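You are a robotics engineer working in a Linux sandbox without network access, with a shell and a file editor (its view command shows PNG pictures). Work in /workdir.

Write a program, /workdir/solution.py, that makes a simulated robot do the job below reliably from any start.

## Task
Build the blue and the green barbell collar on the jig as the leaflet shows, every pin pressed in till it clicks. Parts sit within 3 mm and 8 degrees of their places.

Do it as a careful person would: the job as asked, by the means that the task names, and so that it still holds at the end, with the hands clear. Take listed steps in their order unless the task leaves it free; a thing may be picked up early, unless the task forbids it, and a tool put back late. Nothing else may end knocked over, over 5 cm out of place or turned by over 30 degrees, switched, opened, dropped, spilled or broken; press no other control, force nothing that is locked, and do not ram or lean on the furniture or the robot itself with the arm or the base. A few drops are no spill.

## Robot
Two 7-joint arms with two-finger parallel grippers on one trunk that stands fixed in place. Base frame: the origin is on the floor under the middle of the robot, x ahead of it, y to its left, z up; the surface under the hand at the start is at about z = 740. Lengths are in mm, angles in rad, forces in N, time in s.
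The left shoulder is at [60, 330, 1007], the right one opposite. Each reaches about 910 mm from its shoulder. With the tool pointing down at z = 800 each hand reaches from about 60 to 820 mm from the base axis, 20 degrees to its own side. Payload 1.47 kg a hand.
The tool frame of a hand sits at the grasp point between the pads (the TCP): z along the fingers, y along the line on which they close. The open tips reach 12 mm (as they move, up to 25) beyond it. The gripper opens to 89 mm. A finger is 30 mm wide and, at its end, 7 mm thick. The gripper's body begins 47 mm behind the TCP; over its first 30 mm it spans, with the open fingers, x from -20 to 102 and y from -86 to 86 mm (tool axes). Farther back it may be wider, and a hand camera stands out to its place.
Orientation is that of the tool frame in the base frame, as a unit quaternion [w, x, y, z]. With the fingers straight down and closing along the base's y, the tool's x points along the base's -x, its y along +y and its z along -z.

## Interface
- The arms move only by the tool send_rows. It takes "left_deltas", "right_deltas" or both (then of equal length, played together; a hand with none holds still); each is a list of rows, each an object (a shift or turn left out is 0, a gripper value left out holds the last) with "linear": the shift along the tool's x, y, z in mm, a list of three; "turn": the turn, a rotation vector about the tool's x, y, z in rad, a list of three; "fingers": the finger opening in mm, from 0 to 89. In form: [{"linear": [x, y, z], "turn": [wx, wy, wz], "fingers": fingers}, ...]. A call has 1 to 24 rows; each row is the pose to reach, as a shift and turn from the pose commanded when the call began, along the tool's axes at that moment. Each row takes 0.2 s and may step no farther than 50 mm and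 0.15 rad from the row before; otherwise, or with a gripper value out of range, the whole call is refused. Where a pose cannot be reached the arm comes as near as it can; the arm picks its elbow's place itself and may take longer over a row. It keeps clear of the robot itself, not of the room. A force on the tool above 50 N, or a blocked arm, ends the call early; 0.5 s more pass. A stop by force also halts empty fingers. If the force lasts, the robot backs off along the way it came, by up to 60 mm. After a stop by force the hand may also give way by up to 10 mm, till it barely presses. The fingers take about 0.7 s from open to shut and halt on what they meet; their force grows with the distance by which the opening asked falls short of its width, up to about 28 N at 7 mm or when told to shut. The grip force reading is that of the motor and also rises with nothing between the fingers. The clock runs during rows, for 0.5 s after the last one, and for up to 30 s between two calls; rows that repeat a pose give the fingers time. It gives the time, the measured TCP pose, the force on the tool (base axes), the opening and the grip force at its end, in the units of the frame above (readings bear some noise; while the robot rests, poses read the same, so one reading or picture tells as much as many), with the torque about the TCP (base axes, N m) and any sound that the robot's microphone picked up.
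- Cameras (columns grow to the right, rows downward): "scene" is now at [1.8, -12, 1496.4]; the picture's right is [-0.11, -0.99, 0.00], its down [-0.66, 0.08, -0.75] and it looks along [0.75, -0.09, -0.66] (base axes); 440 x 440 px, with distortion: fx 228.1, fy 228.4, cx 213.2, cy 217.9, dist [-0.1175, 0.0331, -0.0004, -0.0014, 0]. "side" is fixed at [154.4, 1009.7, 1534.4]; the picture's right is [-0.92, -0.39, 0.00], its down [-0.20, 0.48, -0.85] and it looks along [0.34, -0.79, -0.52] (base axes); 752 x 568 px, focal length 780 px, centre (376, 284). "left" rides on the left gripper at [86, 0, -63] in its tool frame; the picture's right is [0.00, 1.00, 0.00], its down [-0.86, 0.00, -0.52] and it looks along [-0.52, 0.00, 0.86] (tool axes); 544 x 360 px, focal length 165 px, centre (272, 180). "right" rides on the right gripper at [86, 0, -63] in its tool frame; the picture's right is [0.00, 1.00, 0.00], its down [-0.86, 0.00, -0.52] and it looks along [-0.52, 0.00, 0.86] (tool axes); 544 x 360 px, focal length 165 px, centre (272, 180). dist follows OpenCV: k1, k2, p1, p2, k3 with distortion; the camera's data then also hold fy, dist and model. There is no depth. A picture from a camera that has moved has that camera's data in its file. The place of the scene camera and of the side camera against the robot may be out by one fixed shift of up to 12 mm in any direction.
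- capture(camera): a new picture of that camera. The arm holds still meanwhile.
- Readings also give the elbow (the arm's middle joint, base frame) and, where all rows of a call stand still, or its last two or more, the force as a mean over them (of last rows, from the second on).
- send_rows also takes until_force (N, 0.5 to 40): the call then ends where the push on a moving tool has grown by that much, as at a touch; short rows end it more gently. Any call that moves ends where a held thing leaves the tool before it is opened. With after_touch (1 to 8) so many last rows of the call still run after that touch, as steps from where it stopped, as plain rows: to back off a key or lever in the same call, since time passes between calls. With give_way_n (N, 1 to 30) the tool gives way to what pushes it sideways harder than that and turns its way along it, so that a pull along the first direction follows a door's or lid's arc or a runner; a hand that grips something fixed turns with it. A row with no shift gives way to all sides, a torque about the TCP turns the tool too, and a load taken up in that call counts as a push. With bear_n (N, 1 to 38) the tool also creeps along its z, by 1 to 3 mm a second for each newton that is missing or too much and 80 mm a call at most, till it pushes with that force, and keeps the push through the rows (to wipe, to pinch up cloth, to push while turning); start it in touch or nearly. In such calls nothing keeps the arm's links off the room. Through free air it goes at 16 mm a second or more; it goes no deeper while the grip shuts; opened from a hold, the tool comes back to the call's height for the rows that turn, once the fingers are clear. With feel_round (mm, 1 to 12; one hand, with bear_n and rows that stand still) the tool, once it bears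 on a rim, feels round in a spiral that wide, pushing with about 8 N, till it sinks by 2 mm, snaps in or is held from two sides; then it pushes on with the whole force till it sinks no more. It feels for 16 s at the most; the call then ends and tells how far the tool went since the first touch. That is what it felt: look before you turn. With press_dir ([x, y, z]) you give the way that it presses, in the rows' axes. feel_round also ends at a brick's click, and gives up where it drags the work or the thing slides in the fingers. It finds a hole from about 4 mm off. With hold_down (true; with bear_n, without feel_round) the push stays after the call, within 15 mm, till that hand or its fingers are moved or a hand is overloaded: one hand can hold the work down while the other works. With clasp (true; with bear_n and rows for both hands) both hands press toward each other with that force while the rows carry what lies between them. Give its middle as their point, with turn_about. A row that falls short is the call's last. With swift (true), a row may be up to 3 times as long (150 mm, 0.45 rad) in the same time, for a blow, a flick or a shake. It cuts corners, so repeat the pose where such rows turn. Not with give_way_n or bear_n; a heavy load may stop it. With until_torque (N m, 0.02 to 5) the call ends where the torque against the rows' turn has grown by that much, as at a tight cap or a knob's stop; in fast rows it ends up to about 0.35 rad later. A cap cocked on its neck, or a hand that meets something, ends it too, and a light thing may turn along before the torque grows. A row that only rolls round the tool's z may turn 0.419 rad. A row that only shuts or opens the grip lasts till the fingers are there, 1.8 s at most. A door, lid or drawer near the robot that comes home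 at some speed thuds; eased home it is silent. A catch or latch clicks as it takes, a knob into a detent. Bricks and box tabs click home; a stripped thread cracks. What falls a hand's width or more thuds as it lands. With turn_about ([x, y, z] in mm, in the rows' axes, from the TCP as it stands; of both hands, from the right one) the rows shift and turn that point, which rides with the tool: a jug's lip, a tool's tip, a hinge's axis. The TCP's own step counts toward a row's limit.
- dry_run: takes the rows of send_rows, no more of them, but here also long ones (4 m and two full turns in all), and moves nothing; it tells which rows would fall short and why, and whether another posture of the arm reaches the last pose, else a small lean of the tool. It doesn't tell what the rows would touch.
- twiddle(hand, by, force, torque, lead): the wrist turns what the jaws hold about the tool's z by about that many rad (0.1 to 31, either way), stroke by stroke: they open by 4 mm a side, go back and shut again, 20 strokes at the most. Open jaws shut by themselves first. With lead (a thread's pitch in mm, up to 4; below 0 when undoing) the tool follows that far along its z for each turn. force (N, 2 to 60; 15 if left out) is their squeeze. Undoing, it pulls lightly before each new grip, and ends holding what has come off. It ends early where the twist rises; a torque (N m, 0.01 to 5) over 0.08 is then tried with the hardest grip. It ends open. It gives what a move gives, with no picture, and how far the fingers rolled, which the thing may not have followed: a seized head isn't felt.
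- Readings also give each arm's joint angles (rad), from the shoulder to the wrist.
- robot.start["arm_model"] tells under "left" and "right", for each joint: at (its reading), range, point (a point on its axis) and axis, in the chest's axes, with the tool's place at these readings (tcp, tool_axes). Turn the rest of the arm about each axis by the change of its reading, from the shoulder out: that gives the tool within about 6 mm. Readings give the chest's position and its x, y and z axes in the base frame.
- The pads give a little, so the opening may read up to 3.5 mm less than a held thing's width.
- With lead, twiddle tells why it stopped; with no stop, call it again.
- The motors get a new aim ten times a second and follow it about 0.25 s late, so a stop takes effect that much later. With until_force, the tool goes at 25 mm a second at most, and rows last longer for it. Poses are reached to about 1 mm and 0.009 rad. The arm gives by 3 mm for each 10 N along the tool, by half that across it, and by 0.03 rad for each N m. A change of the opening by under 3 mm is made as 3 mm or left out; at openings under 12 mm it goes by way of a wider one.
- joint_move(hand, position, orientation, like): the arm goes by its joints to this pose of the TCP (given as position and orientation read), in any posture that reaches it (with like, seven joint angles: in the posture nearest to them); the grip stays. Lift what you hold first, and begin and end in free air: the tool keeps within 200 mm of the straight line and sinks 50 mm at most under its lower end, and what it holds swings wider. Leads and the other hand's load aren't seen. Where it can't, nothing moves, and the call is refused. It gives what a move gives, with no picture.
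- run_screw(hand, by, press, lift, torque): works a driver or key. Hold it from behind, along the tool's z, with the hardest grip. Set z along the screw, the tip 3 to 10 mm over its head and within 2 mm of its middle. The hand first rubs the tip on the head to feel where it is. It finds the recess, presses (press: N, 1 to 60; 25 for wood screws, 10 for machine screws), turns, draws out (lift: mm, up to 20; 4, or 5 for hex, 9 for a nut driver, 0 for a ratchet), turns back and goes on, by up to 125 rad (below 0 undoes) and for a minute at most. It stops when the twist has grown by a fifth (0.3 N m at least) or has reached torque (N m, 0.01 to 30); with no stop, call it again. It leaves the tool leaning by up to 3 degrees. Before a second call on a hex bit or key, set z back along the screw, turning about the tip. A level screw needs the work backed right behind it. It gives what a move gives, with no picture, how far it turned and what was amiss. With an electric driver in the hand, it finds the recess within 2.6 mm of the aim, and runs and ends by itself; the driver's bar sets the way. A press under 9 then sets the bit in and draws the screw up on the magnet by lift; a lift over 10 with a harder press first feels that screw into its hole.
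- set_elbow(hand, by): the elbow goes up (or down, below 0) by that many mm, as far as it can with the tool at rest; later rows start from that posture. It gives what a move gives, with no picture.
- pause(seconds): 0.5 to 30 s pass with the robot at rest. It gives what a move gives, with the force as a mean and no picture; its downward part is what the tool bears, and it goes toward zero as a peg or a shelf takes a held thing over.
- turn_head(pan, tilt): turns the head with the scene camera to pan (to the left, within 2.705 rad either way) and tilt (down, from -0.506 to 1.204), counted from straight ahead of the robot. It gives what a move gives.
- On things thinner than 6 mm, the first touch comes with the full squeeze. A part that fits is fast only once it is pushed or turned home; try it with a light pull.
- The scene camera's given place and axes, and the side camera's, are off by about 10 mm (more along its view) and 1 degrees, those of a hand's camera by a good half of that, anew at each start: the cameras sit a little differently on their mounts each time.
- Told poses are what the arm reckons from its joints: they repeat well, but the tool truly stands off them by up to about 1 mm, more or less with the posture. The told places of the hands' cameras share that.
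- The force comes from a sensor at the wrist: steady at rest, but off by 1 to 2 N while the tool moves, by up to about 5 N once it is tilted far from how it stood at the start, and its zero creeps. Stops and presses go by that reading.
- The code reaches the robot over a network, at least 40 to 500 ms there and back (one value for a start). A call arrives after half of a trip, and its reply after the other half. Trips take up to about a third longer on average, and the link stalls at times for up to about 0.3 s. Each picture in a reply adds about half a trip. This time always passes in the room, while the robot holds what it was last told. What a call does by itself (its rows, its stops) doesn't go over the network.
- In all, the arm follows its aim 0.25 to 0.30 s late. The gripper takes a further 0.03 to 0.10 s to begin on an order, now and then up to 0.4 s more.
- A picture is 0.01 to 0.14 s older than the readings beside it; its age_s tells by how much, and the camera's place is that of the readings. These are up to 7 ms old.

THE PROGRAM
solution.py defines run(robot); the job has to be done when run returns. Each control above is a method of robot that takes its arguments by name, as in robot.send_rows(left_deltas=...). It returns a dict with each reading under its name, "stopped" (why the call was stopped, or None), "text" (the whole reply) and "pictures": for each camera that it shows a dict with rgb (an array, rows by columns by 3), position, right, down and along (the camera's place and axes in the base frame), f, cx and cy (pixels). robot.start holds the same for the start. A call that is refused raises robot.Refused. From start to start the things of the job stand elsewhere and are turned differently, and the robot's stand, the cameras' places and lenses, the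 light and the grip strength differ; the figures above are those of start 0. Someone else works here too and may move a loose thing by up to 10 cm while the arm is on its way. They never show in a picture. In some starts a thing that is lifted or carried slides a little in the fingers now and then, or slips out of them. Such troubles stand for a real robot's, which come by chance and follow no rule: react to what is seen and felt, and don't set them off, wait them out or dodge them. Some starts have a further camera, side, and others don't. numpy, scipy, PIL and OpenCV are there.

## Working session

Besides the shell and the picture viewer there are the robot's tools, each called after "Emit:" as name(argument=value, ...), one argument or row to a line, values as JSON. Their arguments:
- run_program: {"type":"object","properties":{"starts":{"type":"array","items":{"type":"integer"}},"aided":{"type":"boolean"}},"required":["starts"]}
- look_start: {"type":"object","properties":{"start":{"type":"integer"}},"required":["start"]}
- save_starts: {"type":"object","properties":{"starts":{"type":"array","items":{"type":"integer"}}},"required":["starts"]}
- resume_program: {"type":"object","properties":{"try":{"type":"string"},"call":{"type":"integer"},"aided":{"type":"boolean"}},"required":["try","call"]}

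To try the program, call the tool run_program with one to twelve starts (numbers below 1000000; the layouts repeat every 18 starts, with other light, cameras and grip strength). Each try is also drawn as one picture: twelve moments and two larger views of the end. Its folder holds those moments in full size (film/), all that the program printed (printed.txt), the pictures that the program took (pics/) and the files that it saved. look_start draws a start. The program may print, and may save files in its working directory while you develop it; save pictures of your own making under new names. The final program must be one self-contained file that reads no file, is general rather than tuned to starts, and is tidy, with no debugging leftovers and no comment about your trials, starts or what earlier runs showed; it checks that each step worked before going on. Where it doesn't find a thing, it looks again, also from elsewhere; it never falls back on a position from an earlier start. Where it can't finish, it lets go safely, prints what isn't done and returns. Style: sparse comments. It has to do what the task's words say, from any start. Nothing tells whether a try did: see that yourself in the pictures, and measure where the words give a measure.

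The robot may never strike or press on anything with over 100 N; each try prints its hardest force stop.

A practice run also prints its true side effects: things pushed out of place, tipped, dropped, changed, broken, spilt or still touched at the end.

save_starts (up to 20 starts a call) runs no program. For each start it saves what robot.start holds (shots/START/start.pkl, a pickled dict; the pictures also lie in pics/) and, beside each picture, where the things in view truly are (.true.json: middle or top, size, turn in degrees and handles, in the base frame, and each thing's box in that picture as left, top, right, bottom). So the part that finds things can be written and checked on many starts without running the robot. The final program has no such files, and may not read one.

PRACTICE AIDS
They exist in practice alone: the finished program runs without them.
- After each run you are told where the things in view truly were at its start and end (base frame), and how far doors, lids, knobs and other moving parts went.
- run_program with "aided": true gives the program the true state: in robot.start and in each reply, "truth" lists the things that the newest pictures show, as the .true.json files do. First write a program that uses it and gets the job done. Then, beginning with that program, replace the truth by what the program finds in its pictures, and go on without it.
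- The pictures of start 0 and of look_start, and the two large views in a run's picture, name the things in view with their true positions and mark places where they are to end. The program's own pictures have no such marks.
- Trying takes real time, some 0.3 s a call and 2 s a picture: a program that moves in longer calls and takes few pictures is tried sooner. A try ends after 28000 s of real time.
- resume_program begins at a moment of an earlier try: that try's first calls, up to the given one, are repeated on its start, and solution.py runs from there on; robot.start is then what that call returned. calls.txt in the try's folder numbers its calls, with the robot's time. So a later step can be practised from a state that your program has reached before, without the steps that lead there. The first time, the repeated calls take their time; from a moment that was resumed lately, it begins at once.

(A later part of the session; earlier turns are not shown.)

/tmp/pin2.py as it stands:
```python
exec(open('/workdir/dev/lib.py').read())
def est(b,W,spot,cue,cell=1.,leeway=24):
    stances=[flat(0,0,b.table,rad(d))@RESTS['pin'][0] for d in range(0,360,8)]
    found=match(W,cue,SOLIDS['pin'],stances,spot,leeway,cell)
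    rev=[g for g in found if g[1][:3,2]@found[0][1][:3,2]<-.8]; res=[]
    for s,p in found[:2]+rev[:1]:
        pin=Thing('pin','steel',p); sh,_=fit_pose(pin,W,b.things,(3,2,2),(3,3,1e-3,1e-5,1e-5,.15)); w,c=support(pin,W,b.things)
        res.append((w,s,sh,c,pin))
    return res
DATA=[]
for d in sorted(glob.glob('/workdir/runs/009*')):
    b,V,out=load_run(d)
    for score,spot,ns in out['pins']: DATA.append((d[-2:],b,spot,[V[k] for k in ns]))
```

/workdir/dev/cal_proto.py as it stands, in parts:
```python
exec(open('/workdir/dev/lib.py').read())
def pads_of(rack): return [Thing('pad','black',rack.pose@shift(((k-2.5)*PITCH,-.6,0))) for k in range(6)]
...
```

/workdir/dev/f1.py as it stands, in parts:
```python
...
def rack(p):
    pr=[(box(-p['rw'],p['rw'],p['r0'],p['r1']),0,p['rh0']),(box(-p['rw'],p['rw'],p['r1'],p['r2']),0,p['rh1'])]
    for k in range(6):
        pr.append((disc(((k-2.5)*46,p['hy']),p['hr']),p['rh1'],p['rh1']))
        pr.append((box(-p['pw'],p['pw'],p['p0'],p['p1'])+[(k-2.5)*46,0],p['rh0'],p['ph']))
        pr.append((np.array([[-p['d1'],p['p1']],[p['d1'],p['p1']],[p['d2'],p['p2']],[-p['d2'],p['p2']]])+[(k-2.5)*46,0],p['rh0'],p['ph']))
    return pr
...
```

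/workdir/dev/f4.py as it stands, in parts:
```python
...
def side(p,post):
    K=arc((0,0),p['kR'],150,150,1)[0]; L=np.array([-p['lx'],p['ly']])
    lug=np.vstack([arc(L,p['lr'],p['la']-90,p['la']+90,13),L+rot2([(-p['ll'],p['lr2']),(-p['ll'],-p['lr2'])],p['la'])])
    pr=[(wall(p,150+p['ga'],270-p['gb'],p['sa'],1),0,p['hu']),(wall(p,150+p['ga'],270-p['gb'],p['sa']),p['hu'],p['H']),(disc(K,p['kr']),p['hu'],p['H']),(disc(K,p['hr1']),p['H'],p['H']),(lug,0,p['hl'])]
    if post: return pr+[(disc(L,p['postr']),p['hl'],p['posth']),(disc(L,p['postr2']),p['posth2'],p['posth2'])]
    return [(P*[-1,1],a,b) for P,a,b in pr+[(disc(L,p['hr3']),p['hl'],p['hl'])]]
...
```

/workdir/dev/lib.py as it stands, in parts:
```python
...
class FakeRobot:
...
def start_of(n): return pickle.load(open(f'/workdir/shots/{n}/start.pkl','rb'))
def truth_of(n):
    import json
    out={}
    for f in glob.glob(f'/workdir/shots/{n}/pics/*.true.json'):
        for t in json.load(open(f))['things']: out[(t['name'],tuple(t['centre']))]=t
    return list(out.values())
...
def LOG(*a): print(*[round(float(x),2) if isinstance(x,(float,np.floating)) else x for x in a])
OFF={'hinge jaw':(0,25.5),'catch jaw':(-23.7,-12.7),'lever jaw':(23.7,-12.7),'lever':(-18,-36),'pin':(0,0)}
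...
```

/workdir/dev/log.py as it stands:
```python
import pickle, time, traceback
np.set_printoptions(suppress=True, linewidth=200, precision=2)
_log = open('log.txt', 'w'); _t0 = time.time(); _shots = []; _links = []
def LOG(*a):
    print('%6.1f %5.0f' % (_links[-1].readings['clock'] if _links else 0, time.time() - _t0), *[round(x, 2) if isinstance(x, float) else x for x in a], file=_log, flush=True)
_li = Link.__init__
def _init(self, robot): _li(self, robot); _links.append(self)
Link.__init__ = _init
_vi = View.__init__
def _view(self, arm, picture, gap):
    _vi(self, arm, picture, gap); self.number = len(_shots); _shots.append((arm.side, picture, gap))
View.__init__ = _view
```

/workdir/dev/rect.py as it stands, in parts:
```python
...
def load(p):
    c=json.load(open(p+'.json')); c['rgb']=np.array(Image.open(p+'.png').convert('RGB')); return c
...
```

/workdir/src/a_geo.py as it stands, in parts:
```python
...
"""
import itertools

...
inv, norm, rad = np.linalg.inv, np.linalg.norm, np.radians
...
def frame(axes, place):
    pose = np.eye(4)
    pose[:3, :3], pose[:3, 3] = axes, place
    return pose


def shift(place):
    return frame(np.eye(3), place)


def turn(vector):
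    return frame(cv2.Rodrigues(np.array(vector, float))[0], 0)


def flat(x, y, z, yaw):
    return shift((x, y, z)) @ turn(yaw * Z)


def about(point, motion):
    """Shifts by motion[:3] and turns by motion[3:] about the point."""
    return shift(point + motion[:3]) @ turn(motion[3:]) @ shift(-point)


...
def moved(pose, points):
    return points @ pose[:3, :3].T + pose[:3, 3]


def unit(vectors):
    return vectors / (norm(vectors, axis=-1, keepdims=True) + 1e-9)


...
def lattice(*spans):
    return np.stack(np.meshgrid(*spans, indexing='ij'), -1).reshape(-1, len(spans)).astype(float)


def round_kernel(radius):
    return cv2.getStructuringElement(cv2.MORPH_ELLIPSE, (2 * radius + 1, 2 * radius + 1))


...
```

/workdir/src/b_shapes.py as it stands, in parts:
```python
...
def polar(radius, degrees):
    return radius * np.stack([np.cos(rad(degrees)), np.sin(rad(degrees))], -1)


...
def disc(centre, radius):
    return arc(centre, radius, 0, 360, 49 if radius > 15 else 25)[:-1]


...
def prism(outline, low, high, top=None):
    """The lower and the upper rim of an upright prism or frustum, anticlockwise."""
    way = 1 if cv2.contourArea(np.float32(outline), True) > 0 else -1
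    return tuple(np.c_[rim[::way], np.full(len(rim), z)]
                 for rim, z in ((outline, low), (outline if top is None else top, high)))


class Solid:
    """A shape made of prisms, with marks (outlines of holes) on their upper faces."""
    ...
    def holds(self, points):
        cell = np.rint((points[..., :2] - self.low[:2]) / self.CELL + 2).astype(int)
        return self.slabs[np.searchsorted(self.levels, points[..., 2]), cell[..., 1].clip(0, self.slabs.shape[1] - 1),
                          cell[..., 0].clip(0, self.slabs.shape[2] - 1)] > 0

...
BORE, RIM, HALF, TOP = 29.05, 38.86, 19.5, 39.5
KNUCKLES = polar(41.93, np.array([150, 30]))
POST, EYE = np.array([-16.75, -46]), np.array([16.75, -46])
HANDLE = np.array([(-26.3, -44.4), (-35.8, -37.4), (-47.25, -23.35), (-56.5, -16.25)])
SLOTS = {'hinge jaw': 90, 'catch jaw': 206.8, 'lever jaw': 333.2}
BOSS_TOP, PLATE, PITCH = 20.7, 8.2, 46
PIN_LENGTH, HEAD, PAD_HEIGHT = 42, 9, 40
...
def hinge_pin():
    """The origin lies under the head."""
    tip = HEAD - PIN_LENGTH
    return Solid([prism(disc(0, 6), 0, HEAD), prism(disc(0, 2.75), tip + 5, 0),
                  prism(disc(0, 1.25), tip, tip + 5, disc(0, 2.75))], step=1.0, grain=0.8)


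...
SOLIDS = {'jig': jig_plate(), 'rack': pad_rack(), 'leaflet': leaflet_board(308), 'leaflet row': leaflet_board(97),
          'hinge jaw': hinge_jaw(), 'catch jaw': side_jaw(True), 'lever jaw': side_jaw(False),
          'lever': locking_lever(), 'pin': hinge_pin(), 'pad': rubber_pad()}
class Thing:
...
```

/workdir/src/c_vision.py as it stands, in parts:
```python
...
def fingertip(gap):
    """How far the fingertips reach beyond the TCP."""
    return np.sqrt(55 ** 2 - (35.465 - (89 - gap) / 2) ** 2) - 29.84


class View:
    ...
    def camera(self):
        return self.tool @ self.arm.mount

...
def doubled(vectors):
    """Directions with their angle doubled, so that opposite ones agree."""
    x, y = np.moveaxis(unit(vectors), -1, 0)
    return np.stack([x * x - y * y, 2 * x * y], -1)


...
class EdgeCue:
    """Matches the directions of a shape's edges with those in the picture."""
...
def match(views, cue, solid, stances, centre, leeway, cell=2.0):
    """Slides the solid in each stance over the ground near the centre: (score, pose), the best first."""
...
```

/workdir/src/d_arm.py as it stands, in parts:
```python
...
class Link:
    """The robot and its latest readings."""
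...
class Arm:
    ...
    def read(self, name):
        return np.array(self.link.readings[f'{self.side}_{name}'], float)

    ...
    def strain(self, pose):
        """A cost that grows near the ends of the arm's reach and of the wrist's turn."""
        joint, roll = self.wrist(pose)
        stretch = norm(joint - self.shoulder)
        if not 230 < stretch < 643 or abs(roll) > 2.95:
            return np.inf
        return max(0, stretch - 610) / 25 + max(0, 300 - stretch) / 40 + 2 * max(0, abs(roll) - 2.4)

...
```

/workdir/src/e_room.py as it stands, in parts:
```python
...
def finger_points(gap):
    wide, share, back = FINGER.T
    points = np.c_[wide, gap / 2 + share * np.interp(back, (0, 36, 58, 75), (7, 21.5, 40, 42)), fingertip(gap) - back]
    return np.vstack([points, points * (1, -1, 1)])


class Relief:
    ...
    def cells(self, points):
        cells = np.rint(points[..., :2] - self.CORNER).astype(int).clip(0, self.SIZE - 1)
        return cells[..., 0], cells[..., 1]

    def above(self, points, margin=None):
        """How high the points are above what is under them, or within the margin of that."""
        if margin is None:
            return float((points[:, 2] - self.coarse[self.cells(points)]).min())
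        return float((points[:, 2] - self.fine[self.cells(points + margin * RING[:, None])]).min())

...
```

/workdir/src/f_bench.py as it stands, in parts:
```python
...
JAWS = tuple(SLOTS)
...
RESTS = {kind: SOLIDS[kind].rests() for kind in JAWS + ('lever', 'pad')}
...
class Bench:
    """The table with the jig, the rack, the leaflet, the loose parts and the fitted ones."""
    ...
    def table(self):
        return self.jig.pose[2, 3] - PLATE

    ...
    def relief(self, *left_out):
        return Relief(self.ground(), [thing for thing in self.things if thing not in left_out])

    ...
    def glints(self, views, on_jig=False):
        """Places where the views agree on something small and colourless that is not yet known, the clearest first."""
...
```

View /workdir/v/a.png

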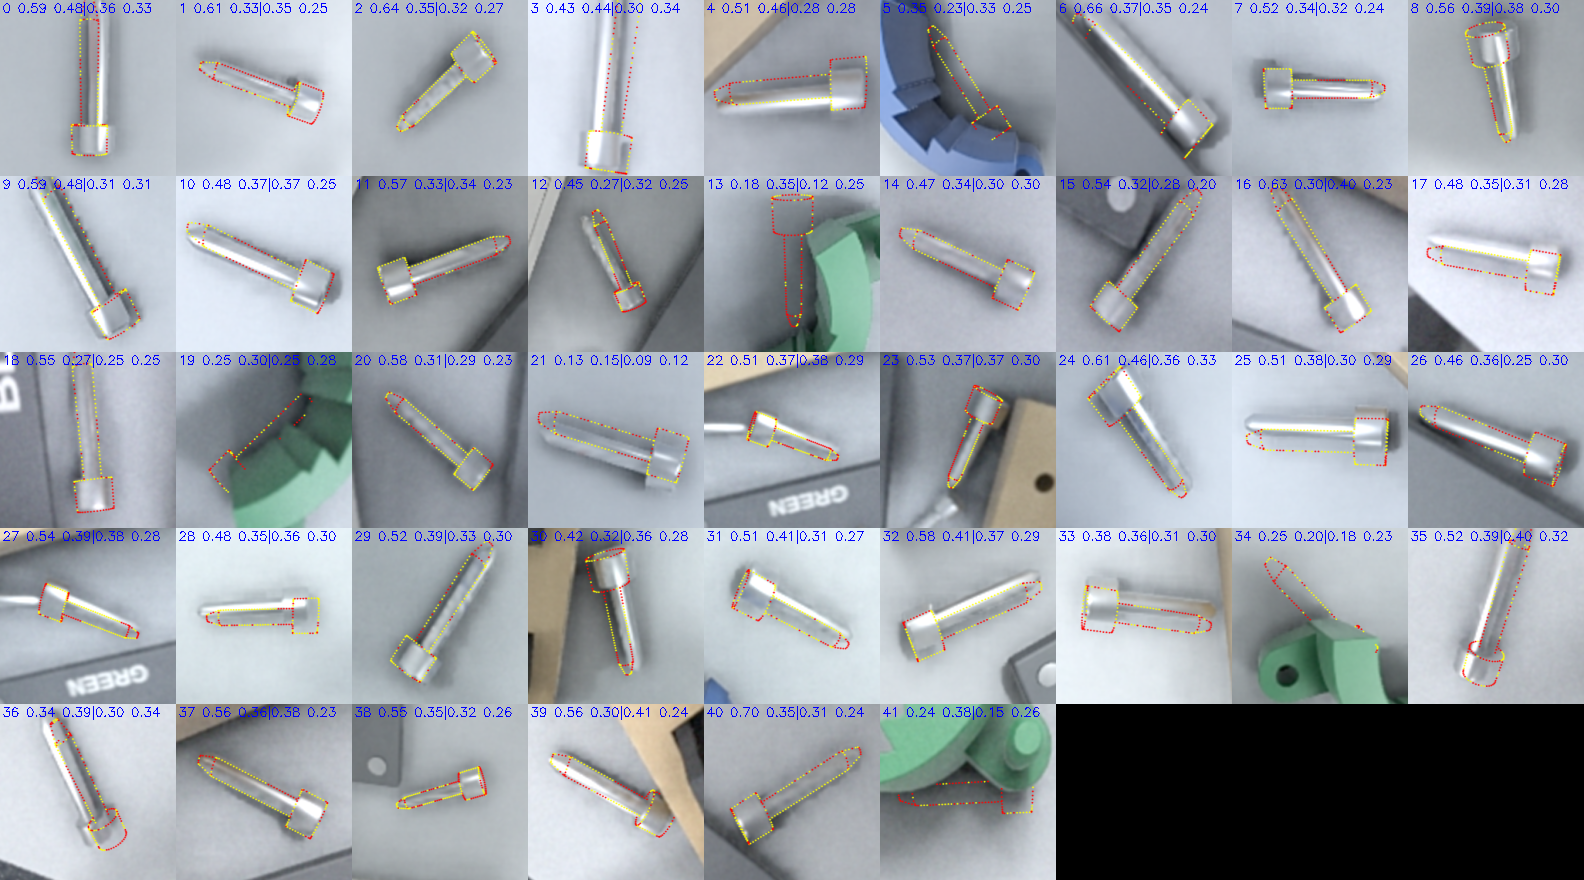

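```bash
cd /workdir && cat > /tmp/t.py <<'E'
exec(open('/tmp/pin2.py').read())
G=pickle.load(open('/tmp/pins.pkl','rb')); bad=(5,13,19,34,41,21)
def mk(r=2.75,R=6,L=42,H=9,tp=5,r0=1.25):
    tip=H-L; return Solid([prism(disc(0,R),0,H),prism(disc(0,r),tip+tp,0),prism(disc(0,r0),tip,tip+tp,disc(0,r))],step=1.,grain=.8)
class Sharp(EdgeCue):
    def __init__(s,g0=.01,sg=2.): s.g0,s.sg=g0,sg
    def ground(s, view, spot, half, cell):
        light, known = view.ground(np.log(view.image.mean(2) + 10), spot, half, cell)
        slope = np.dstack([cv2.Sobel(light, -1, 0, 1), cv2.Sobel(light, -1, 1, 0)]) / 8/cell
        g=norm(slope,axis=2); m=cv2.GaussianBlur(g,(0,0),s.sg/cell)
        weight = np.tanh((g/(m+s.g0))**2) * cv2.erode(known, round_kernel(2))
        return cv2.GaussianBlur(np.float32(doubled(slope) * weight[..., None]), (0, 0), .6)
def fine(W,pose,cue,solid):
    p=Thing('pin','',pose); st=[about(p.middle,np.r_[0,0,0,0,0,rad(d)])@pose for d in range(-12,13,2)]
    return match(W,cue,solid,st,moved(pose,solid.middle),5,.5)[0]
T=[]
for k,(n,b,spot,W) in enumerate(DATA):
    if k not in bad: T.append((k,b,min(W,key=lambda v:norm(v.camera[:3,3]-spot)),W))
for kw in ({},dict(r=3.),dict(r=3.25),dict(r=3,R=5.7),dict(r=3,R=6.3),dict(r=3,L=41),dict(r=3,L=43),dict(r=3,H=8.3),dict(r=3,H=9.7),dict(r=3,tp=3.5),dict(r=3,r0=1.8)):
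    S=mk(**kw); print(kw,np.mean([fine([v],G[k],Sharp(),S)[0] for k,b,v,W in T]).round(4))
S=mk(r=3.)
for cue,name in ((EdgeCue(),'edge'),(Sharp(),'sharp'),(Sharp(.02),'sharp .02'),(Sharp(.005),'sharp .005'),(Sharp(.01,1.),'sharp s1'),(Sharp(.01,4.),'sharp s4')):
    D=[]
    for k,b,v,W in T:
        P=[inv(G[k])@fine([w],G[k],cue,S)[1] for w in W]; x=np.array([[p[1,3],p[2,3],np.degrees(p[1,2])] for p in P]); D.append(x-x.mean(0))
    D=np.vstack(D); print(name,'rms',D.std(0),'95%',np.percentile(abs(D),95,axis=0))
E
python /tmp/t.py
```

```text
{} 0.446
{'r': 3.0} 0.4428
{'r': 3.25} 0.4329
{'r': 3, 'R': 5.7} 0.4509
{'r': 3, 'R': 6.3} 0.4293
{'r': 3, 'L': 41} 0.4406
{'r': 3, 'L': 43} 0.44
{'r': 3, 'H': 8.3} 0.4417
{'r': 3, 'H': 9.7} 0.4207
{'r': 3, 'tp': 3.5} 0.4522
{'r': 3, 'r0': 1.8} 0.444
edge rms [1.81 0.71 2.56] 95% [3.95 1.43 5.06]
sharp rms [1.73 0.64 2.29] 95% [3.76 1.3  5.29]
sharp .02 rms [1.74 0.88 2.32] 95% [3.78 1.8  5.29]
sharp .005 rms [1.76 0.63 2.2 ] 95% [3.94 1.3  4.83]
sharp s1 rms [1.73 0.67 2.02] 95% [3.57 1.47 3.97]
sharp s4 rms [1.76 0.67 2.19] 95% [3.94 1.26 4.4 ]
```

```bash
cd /workdir
python - <<'E'
s=open('src/b_shapes.py').read()
s=s.replace('''    return Solid([prism(disc(0, 6), 0, HEAD), prism(disc(0, 2.75), tip + 5, 0),
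                  prism(disc(0, 1.25), tip, tip + 5, disc(0, 2.75))], step=1.0, grain=0.8)''','''    return Solid([prism(disc(0, 5.9), 0, HEAD), prism(disc(0, 2.85), tip + 4, 0),
                  prism(disc(0, 1.4), tip, tip + 4, disc(0, 2.85))], step=1.0, grain=0.8)''')
open('src/b_shapes.py','w').write(s)
E
git init -q . 2>/dev/null; printf 'runs\nshots\npics\nv\nstart0\n*.pkl\n' > .gitignore; git mv -k src/g_job.py src/h_job.py 2>/dev/null; [ -f src/g_job.py ] && mv src/g_job.py src/h_job.py
cat > src/g_plan.py <<'E'


# ---------------------------------------------------------------- grips and plans

Grip = namedtuple('Grip', 'tool width cost')
Plan = namedtuple('Plan', 'cost arm grip opening goal final')
CROWDING = {-1: np.inf, 0: 7, 1: 3.5, 2: 1.7, 3: .7, 4.5: .2, 6: 0}


def pinches(corner, along, width, lean, cost):
    """The two grips that close across a level direction, leaning towards it, with the fingers' lowest corner there."""
    way = np.sin(lean) * along - np.cos(lean) * Z
    place = corner + 16 * (np.cos(lean) * along + np.sin(lean) * Z) - fingertip(width) * way
    for closing in (np.cross(Z, along), np.cross(along, Z)):
        yield Grip(frame(np.c_[np.cross(closing, way), closing, way], place), width, cost)


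def spread_below(depth, lean):
    """From where to where, seen from their lowest corner, leaning fingers touch a wall that they overlap by depth."""
    return 1 - depth * np.tan(lean), min(31 * np.cos(lean), depth / (np.tan(lean) + 1e-6))


def jaw_grips(kind):
    for aside, (low, lean), way in itertools.product(
            (0, 7, -7, 14, -14, 21, -21), ((23.5, 0), (23.5, 8), (23.5, 15), (23.5, 21), (14, 15), (14, 28), (14, 38)), (1, -1)):
        first, last = spread_below(TOP - low, rad(lean))
        inner = np.sqrt(BORE ** 2 - ((last - first) / 2) ** 2)
        out = np.r_[polar(1, SLOTS[kind] + aside), 0]
        along = way * np.cross(Z, out)
        if lean or way > 0:
            yield from pinches(out * (inner + RIM) / 2 - along * (first + last) / 2 + low * Z, along, RIM - inner, rad(lean),
                               lean / 12 + (aside / 10) ** 2 + (low < 20))


def lever_grips():
    for lean, way in itertools.product((0, 8, 15, 22, 30, 38), (1, -1)):
        if lean == 0 and way < 0:
            continue
        low = 8.5 - lean / 7
        first, last = spread_below(HALF - low, rad(lean))
        out = np.r_[unit(HANDLE[3] - HANDLE[2]), 0]
        for beyond in (1, 3, 5):
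            corner = np.r_[HANDLE[2], low] + out * (beyond - first if way > 0 else beyond + last)
            yield from pinches(corner, way * out, 9.1, rad(lean), lean / 10 + beyond / 4)
        for degrees in range(-45, 61, 15):
            out = np.r_[polar(1, degrees), 0]
            yield from pinches(np.r_[EYE, low] + out * (-4 - first if way > 0 else last - 4), way * out, 17, rad(lean), 3 + lean / 10)


def pad_grips():
    for lean, way in ((0, 1), (10, 1), (10, -1), (18, 1), (18, -1)):
        yield from pinches(np.array([-way * 15 * np.cos(rad(lean)), 1, 29 - lean / 5]), way * X, 8, rad(lean), lean / 8)


def pin_grips():
    """Grips on the head of a lying pin; leaning to its tip, they can stand it upright."""
    lying = RESTS['pin'][0]
    head = moved(lying, HEAD / 2 * Z)
    for lean, way in [(lean, 1) for lean in (0, 10, 20, 24, 28, 32, 42, 47, 52)] + [(lean, -1) for lean in (0, 10, 20, 30, 40)]:
        sine, cosine = np.sin(rad(lean)), np.cos(rad(lean))
        inset = (head[2] - .4) * (cosine - sine) / (cosine + sine)
        for farther in (0, 11) if lean == 0 and way > 0 else (0,):
            corner = np.array([head[0] - way * (inset + farther), 0, .4])
            for grip in pinches(corner, way * X, 11.8, rad(lean), min(abs(lean - 24), abs(lean - 47) + 5, 16) / 8):
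                yield grip._replace(tool=inv(lying) @ grip.tool)


def clear_grips(kind, grips):
    """Those grips whose fingers meet nothing of the thing before they are shut on it."""
    return [grip for grip in grips
            if not any(SOLIDS[kind].holds(moved(grip.tool, finger_points(grip.width + more))).any() for more in (2.5, 8))]


GRIPS = {kind: clear_grips(kind, grips) for kind, grips in
         [(kind, jaw_grips(kind)) for kind in JAWS] + [('lever', lever_grips()), ('pad', pad_grips()), ('pin', pin_grips())]}


class Task:
    """One part to fit: its goals (alike poses), how high it hovers over them, and how it comes in from aside."""

    def __init__(self, name, kind, colour, goals, hover, aside=(0, 0, 0), depth=0):
        self.name, self.kind, self.colour, self.goals = name, kind, colour, goals
        self.hover, self.aside, self.depth = hover, np.array(aside, float), depth


def list_tasks(jig):
    """The leaflet's steps, each for the blue collar on the left boss and the green one on the right."""
    collars = {'blue': jig.pose @ shift(-70 * X), 'green': jig.pose @ shift(70 * X)}
    tasks = []
    for kind, level, hover, aside in (('hinge jaw', 0, 30, (0, 0)), ('catch jaw', 0, 47, (-1, -1.7)),
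                                      ('lever jaw', 0, 47, (1, -1.7)), ('lever', 19.3, 28, (0, -1.5))):
        tasks += [Task(f'{colour} {kind}', kind, 'red' if kind == 'lever' else colour, [pose @ shift(level * Z)], hover,
                       pose[:3, :2] @ aside) for colour, pose in collars.items()]
    for colour, pose in collars.items():
        for name, hole, level in (('left', KNUCKLES[0], TOP), ('right', KNUCKLES[1], TOP), ('lever', EYE, 38.8)):
            goals = [pose @ flat(*hole, level, rad(degrees)) for degrees in range(0, 360, 10)]
            tasks.append(Task(f'{colour} {name} pin', 'pin', 'steel', goals, PIN_LENGTH - HEAD + 6, depth=20))
    for colour, pose in collars.items():
        for kind, degrees in SLOTS.items():
            goal = pose @ turn(rad(degrees - 90) * Z) @ shift(28.8 * Y)
            tasks.append(Task(f'pad of the {colour} {kind}', 'pad', 'black', [goal], TOP + 6, depth=16))
    return tasks


def effort(arm, tool, lift=45):
    """How hard it is for the arm to reach the pose from above."""
    if tool[2, 2] > -.4:
        return np.inf
    return max(arm.strain(tool), arm.strain(shift(lift * Z) @ tool))


class Planner:
    """Chooses the arm and the grip that take a thing to its goal, if need be by way of a free place on the table."""

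    def __init__(self, bench, arms, task, thing, failures=()):
        self.bench, self.arms, self.task, self.thing = bench, arms, task, thing
        self.around, self.without = bench.relief(), bench.relief(thing)
        self.firm = bench.relief(*[other for other in bench.loose if other.kind == 'pin' and other is not thing])
        self.failures = failures
        self.fittings = {}
        for arm, (k, grip) in itertools.product(arms, enumerate(GRIPS[thing.kind])):
            options = [(self.put_cost(arm, grip, shift(task.depth * Z) @ goal), j) for j, goal in enumerate(task.goals)]
            if min(options)[0] < np.inf:
                self.fittings[arm, k] = min(options)[0], task.goals[min(options)[1]]

    def put_cost(self, arm, grip, goal):
        tool = goal @ grip.tool
        cost = effort(arm, tool)
        return cost if cost == np.inf else cost + CROWDING[self.without.room(tool, grip.width + 6)] / 2

    def picks(self):
        for arm, (k, grip) in itertools.product(self.arms, enumerate(GRIPS[self.thing.kind])):
            tool = self.thing.pose @ grip.tool
            cost = effort(arm, tool) + grip.cost + 4 * sum(norm((tool - failed)[:3] * (30, 30, 30, 1)) < 12 for failed in self.failures)
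            if cost < np.inf:
                crowding, more = min((min(CROWDING[self.around.room(tool, grip.width + more)], CROWDING[self.firm.room(tool, grip.width + more)] + 4)
                                      + (16 - more) / 8, more) for more in (16, 12, 8))
                if crowding < np.inf:
                    yield cost + crowding, arm, k, grip, grip.width + more

    def free_places(self):
        """Poses on the table with room all round, not far from the jig."""
        solid, level = self.thing.solid, self.bench.table
        heights = np.uint8(self.without.fine < level + 1)
        room = cv2.distanceTransform(heights, cv2.DIST_L2, 5)
        places = []
        for x, y in lattice(range(-340, 341, 20), range(-200, 101, 20)):
            spot = self.bench.spot(x, y)
            free = min(room[self.without.cells(spot)], y - self.bench.FRONT - 20)
            if free > solid.radius + 12:
                places.append((max(0, solid.radius + 50 - free) / 10 + norm(spot - self.thing.middle) / 200 + abs(spot[0] - 520) / 150, spot))
        chosen = []
        for cost, spot in sorted(places, key=lambda place: place[0]):
            if all(norm(spot - other) > 70 for other in chosen) and sum((other - self.bench.jig.middle)[1] * (spot - self.bench.jig.middle)[1] > 0 for other in chosen) < 3:
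                chosen.append(spot)
                for degrees in range(0, 360, 30):
                    pose = turn(rad(degrees) * Z) @ RESTS[self.thing.kind][0]
                    yield cost, shift(spot - moved(pose, solid.middle) * (1, 1, 0)) @ pose

    def plan(self):
        picks = sorted(self.picks(), key=lambda pick: pick[0])
        plans = [Plan(cost + self.fittings[arm, k][0], arm, grip, opening, self.fittings[arm, k][1], True)
                 for cost, arm, k, grip, opening in picks if (arm, k) in self.fittings]
        if min((plan.cost for plan in plans), default=np.inf) > 7:
            grips = GRIPS[self.thing.kind]
            fittings = sorted(self.fittings, key=lambda key: self.fittings[key][0] + grips[key[1]].cost)[:16]
            for extra, pose in self.free_places():
                onward = min((self.put_cost(arm, grips[k], pose) + grips[k].cost + self.fittings[arm, k][0] for arm, k in fittings), default=np.inf)
                if onward < np.inf:
                    plans += [Plan(4 + extra + cost + self.put_cost(arm, grip, pose) + onward, arm, grip, opening, pose, False)
                              for cost, arm, _, grip, opening in picks[:8]]
        return min((plan for plan in plans if plan.cost < np.inf), key=lambda plan: plan.cost, default=None)
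E
sed -i 's/^import itertools$/import itertools\nfrom collections import namedtuple/' src/a_geo.py
cat > /tmp/t.py <<'E'
import time; t0=time.time()
exec(open('/workdir/dev/lib.py').read())
print('load',time.time()-t0,{k:len(g) for k,g in GRIPS.items()})
LF=[(50.7,112.8,-3),(-55.7,121.3,0),(0,122,0),(0,122,0),(0,122,0),(-73.6,69.8,-1.3),(-98.5,84.3,2),(0,122,0),(0,125,0),(0,122,0),(12,101,0),(0,122,0),(0,124,0),(0,122,0),(35,121,0),(-60,125,0),(57,125,0),(0,122,0)]
def truth_bench(n):
    st=start_of(n); L=Link(FakeRobot(st)); arms=[Arm(L,h) for h in ('left','right')]
    T=truth_of(n); pads=np.array([t['centre'] for t in T if t['name']=='rubber pad']); J=flat(pads[:,0].mean()+188,pads[:,1].mean(),748.2,-np.pi/2)
    b=Bench(J); b.leaflet=Thing('leaflet','',J@flat(LF[n][0],LF[n][1],-PLATE,rad(LF[n][2]))@b.LEAN)
    b.loose=[Thing('pad','black',b.rack.pose@shift(((k-2.5)*PITCH,-.6,0))) for k in range(6)]
    for t in T:
        k=t['name'].replace('locking ','')
        if k in JAWS+('lever',): b.loose.append(Thing(k,'red' if k=='lever' else 'blue' if t['centre'][1]>J[1,3] else 'green',flat(*t['centre'][:2],740,rad(t.get('yaw',t.get('turn'))))@shift(-np.r_[OFF[k],0])))
    return b,arms
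if __name__=='__main__':
  for n in range(18):
    b,arms=truth_bench(n); out=[]; t0=time.time()
    for task in list_tasks(b.jig):
        if task.kind=='pin': b.fitted.append(Thing('pin','steel',task.goals[0])); continue
        th=min((t for t in b.loose if t.kind==task.kind and t.colour==task.colour),key=lambda t:norm(t.middle-task.goals[0][:3,3])); s=''
        for k in range(3):
            P=Planner(b,arms,task,th); p=P.plan()
            if not p: s+='NONE(%d,%d)'%(len(list(P.picks())),len(P.fittings)); break
            s+='%s%.0f'%(p.arm.side[0].upper() if p.final else p.arm.side[0],p.cost); th.pose=p.goal
            if p.final: break
        th.pose=task.goals[0]; b.loose.remove(th); b.fitted.append(th); out.append(s)
    print(n,' '.join(out),'t%.0f'%(time.time()-t0))
E
cp /tmp/t.py dev/plans.py; python /tmp/t.py
```

```text
load 0.8821194171905518 {'hinge jaw': 172, 'catch jaw': 132, 'lever jaw': 162, 'lever': 182, 'pad': 10, 'pin': 30}
0 L2 R1 L0 R3 L0 R0 L5 L4 L1 L0 L0 R1 R0 R0 t17
1 L3 R0 L0 R2 R0 R1 L3 R4 R1 R0 R0 R0 R0 R0 t18
2 L0 R0 L0 R0 L1 R0 L3 L3 L0 L0 L0 R0 L0 L0 t21
3 L0 L0 L0 R1 L0 R0 L3 R5 L0 L0 L0 R0 L0 R0 t22
4 L0 R0 L0 R0 L1 R0 R3 l11R3 L0 L0 R0 R0 L0 R0 t24
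5 R0 R0 L0 R0 L1 R0 L3 L4 R0 L0 L0 R0 R0 R0 t18
6 L0 R0 L0 R0 L1 R0 L3 R3 L0 L0 R0 R0 R0 R1 t20
7 L1 R1 L0 R3 L0 R1 L3 R5 L1 L0 L0 R1 R0 R0 t15
8 L1 R0 L0 R2 L0 R0 L3 L3 L0 L0 R0 R0 R0 R1 t20
9 L7 R1 L0 R0 L0 R0 L4 L4 L1 L0 L0 R1 R0 R0 t16
10 R0 R2 L0 R1 L0 R1 L3 R3 L0 L0 R0 R0 R0 R1 t18
11 L0 R0 L0 L1 L0 R0 L5 R3 L0 L0 L0 L0 L0 R0 t18
12 L0 R0 L0 L0 L0 R0 L4 R4 L0 L0 L0 L0 L0 R0 t19
13 L0 R0 L1 R0 L1 R0 L3 R6 L0 L0 L0 L2 L1 L3 t19
14 L0 L0 L0 R2 L0 R0 L5 L3 L0 L0 L0 L0 L0 R0 t20
15 L0 L0 L0 R1 L0 R0 L4 R4 L0 L0 L0 R0 L0 R0 t20
16 R0 R0 L0 R2 L0 R0 L3 L3 L0 L0 L0 R0 L0 R0 t19
17 L0 R0 L0 L0 L0 R0 L5 L3 L0 L0 R0 L0 L0 L0 t21
```

```bash
cd /workdir && ls src && cat src/h_job.py && sed -n 1,200p src/d_arm.py | sed -n 88,170p; git add -A >/dev/null 2>&1; git commit -qm "planner" ; git log --oneline | head -3
```

```text
a_geo.py
b_shapes.py
c_vision.py
d_arm.py
e_room.py
f_bench.py
g_plan.py
h_job.py


# ---------------------------------------------------------------- the job

# Where a camera looks (to its own side and ahead of the jig's middle), from how far, and its yaw and pitch in degrees.
JIG_VIEWS = ((60, -70, 250, 40, 0), (70, -40, 200, 110, 20), (0, -110, 220, 180, -10), (40, -130, 200, 250, 20),
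             (20, -60, 210, 320, 0), (70, -10, 170, 260, 10), (60, -100, 200, 100, -15))
TABLE_VIEWS = ((80, 60, 230, 35, 5), (290, 110, 230, 35, 0), (310, -40, 210, 60, 15), (290, -190, 210, 60, 15),
               (80, -220, 210, 60, 15))


class Builder:
    def __init__(self, robot):
        self.link = Link(robot)
        self.arms = [Arm(self.link, side) for side in ('left', 'right')]
        self.bench = None

    def travel(self, arm, pose, fingers=None, load=None, rest=0):
        """Takes the hand, and the thing that it holds, over the table to a pose; the other hand waits aside."""
        for other in self.arms:
            if other is not arm and norm((other.pose - other.waiting)[:3, 3]) > 40 and pose is not arm.waiting:
                self.travel(other, other.waiting)
        points = [BODY, finger_points(arm.gap)[::3], finger_points(arm.gap if fingers is None else fingers)[::3]]
        if load:
            points.append(moved(inv(arm.pose) @ load.pose, load.solid.points[::3]))
        way = self.bench.relief(load).route(arm, arm.stances([pose]), np.vstack(points))
        for leg, (start, end) in enumerate(zip(way, way[1:]), 2):
            if leg == len(way) or norm((end - start) * (1, 1, 1, 50, 50, 50)) > 1:
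                stopped = arm.run([start, end], fingers if leg > 2 else None, rest * (leg == len(way)), 35 if load else 45)
                if stopped:
                    raise Setback(stopped)

    def look_at(self, arm, target, distance, yaw, pitch):
        """A view of the target from about that side (0 degrees: from the shoulder), if the arm can take one."""
        relief, options = self.bench.relief(), []
        for farther, tilt, swerve in lattice((0, 15, 35, 60), (0, 8, -8, 16, -16, 28, -28), (0, 25, -25, 60, -60)):
            pose = gaze(target, distance + farther, rad(bearing(target - arm.shoulder) + arm.sign * (yaw + swerve)), rad(pitch + tilt))
            options.append((farther / 25 + abs(tilt) / 8 + abs(swerve) / 25 + arm.strain(pose), pose))
        for cost, pose in sorted(options, key=lambda option: option[0]):
            if cost < np.inf and relief.above(moved(pose, np.vstack([BODY, finger_points(89)]))) > 16:
                self.travel(arm, pose, 89, rest=2)
                return [arm.look()]
        return []

    def tour(self, arm, stops):
        return [view for x, y, *sight in stops for view in self.look_at(arm, self.bench.spot(-arm.sign * x, y), *sight)]

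    def find_jig(self, views):
        stances = [flat(0, 0, 740 + PLATE, rad(degrees - 90)) for degrees in range(-21, 22, 3)]
        score, pose = max((match([view], EdgeCue(), SOLIDS['jig'], stances, np.array([600, -50]), 250, 4)[0] for view in views),
                          key=lambda found: found[0])
        if score < .33:
            raise Setback('the jig is not in sight')
        self.bench = Bench(pose)

    def calibrate(self, arm):
        """Finds how the camera sits on the hand, from views of the jig and a touch of its boss."""
        bench, views = self.bench, self.tour(arm, JIG_VIEWS)
        jig, rack, trials = bench.jig, bench.rack, []
        for height in range(-20, 21, 5):
            arm.mount = shift(height * Z) @ CAMERA
            found = [match([view], EdgeCue(), jig.solid, [jig.pose], jig.middle, 45, 3)[0] for view in views]
            trials.append((sum(score for score, _ in found), height, found))
        _, height, found = max(trials)
        system = np.vstack([np.c_[np.eye(2), -view.tool[:2, :2]] for view in views])
        x, y, *sideways = np.linalg.lstsq(system, np.concatenate([pose[:2, 3] for _, pose in found]))[0]
        arm.mount, step = shift((*sideways, height)) @ CAMERA, shift((x - jig.pose[0, 3], y - jig.pose[1, 3], 0))
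        jig.pose, rack.pose = step @ jig.pose, step @ rack.pose
        self.fit_mount(arm, views, 5, (8, 8, 6, 4, 3, 2))
        boss = moved(jig.pose, np.array([-arm.sign * 70, 0, BOSS_TOP + fingertip(0) + 8]))
        pose = min((flat(*boss, rad(yaw)) @ DOWN for yaw in range(0, 360, 30)), key=arm.strain)
        self.travel(arm, pose, 0)
        arm.settle(pose, .6)
        left = arm.feel(-16 * Z, 4, 2)
        LOG('touch', arm.side, left, jig.pose[:3, 3], arm.pose[:3, 3])
        error = arm.pose[2, 3] - fingertip(0) - BOSS_TOP - jig.pose[2, 3]
        arm.move(shift(20 * Z) @ arm.pose)
        jig.pose, rack.pose = shift(error * Z) @ jig.pose, shift(error * Z) @ rack.pose
        self.fit_mount(arm, views, 1e-3, (4, 3, 2, 2))
        return views

    def fit_mount(self, arm, views, height_spread, reaches):
        jig, rack = self.bench.jig, self.bench.rack
        mount, jig_pose, rack_pose = arm.mount, jig.pose, rack.pose

        def put(numbers):
            arm.mount = mount @ about(0 * X, numbers[:6])
            jig.pose = jig_pose @ flat(*numbers[6:10])
            rack.pose = rack_pose @ flat(*numbers[10:12], numbers[8], numbers[12])
        spread = [8, 8, 8, .02, .02, .02, 10, 10, height_spread, .05, 10, 10, .05]
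        share, _ = adjust(put, spread, list(itertools.product(views, (jig, rack))), [jig, rack], reaches)
        LOG('mount', arm.side, share, arm.mount[:3, 3] - CAMERA[:3, 3], jig.pose[:3, 3])
        if share < .5:
            raise Setback(f'the {arm.side} camera could not be calibrated')

    def prepare(self):
        """Finds the jig, calibrates both cameras on it and surveys the table."""
        views = [View(arm, self.link.readings['pictures'][arm.side], arm.gap) for arm in self.arms]
        self.find_jig(views)
        bench, places = self.bench, []
        for arm in self.arms[::-1]:
            arm.unfold()
        for arm in self.arms:
            views += self.calibrate(arm) + self.tour(arm, TABLE_VIEWS)
            places.append(bench.jig.pose[:3, 3])
        self.arms[0].offset = places[1] - places[0]
        bench.find_leaflet(views[:2] + [bench.best_views(views[2:], bench.spot(x, 130), 60, 1)[0] for x in (-110, 110)])
        bench.loose += [Thing('pad', 'black', bench.rack.pose @ shift(((k - 2.5) * PITCH, -.6, 0))) for k in range(6)]
        bench.discover(views)
        return views
        end[5] = start[5] + wrap(end[5] - start[5])
        for share in np.linspace(0, 1, 7):
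            roll += wrap(self.wrist(pose_of(start + (end - start) * share))[1] - roll)
        end[5] += self.sign * (wrap(roll) - roll)
        return end

    def stances(self, poses):
        """The present stance and those of the poses."""
        chain, roll = [stance_of(self.pose)], self.read('joint angles')[6]
        for pose in poses:
            chain.append(self.wound(chain[-1], roll, pose))
            roll = self.wrist(pose)[1]
        return chain

    def run(self, chain, fingers=None, rest=0, stride=45, **options):
        """Moves through a chain of stances. Returns why it was stopped, if it was."""
        poses = [pose_of(step) for a, b in zip(chain, chain[1:]) for step in steps_between(a, b, stride)]
        poses += poses[-1:] * rest
        aim, grip = pose_of(chain[0]), {} if fingers is None else {'fingers': float(np.clip(fingers, 0, 89))}
        while poses:
            batch, poses = poses[:22], poses[22:]
            rows = {f'{self.side}_deltas': [{**row(aim, pose), **grip} for pose in batch]}
            stopped = self.link.call('send_rows', **rows, **options)['stopped']
            if stopped:
                return stopped
            aim = batch[-1]
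            if norm(self.pose[:3, 3] - aim[:3, 3]) > 25:
                return 'the arm fell short'
        return None

    def move(self, pose, fingers=None, rest=0, stride=45):
        stopped = self.run(self.stances([pose]), fingers, rest, stride)
        if stopped:
            raise Setback(stopped)

    def settle(self, pose, within=.3):
        """Moves to a pose nearby and corrects what the arm misses it by."""
        for _ in range(4):
            self.move(pose, rest=1, stride=15)
            miss = inv(pose) @ self.pose
            if norm(miss[:3, 3]) < within and norm(turn_of(miss)) < within / 50:
                return
        if norm(miss[:3, 3]) > 2.5:
            raise Setback('the arm does not reach its pose')

    def feel(self, way, force, stride=5):
        """Shifts the tool till it meets that force. Returns how far it stayed from the end of the way."""
        end = shift(way) @ self.pose
        stopped = self.run(self.stances([end]), stride=stride, until_force=force)
        if stopped and 'as was asked' not in stopped:
            raise Setback(stopped)
        return float((end - self.pose)[:3, 3] @ unit(way))

    def grip(self, opening):
        self.link.call('send_rows', **{f'{self.side}_deltas': [{'fingers': float(np.clip(opening, 0, 89))}] * 2})
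        return self.gap

    def unfold(self):
        """Goes to the waiting place by the joints, which leaves the elbow up."""
        x, y, z, w = Rotation.from_matrix(self.waiting[:3, :3]).as_quat()
        self.link.call('joint_move', hand=self.side, position=self.waiting[:3, 3].tolist(), orientation=[w, x, y, z],
                       like=[-.15, -.35, 0, 2.3, 0, 1.2, -1.9])

    def look(self):
        view = View(self, self.link.robot.capture(camera=self.side)['pictures'][self.side], self.gap)
        self.skews.append(view.told[:3, 3] - self.read('position'))
        self.trust(view)
        return view

    def trust(self, view):
        """Reckons the tool's place from now on as the view does."""
        self.bias = np.median(self.skews, 0) + view.slipbash: git: command not found
bash: git: command not found
```

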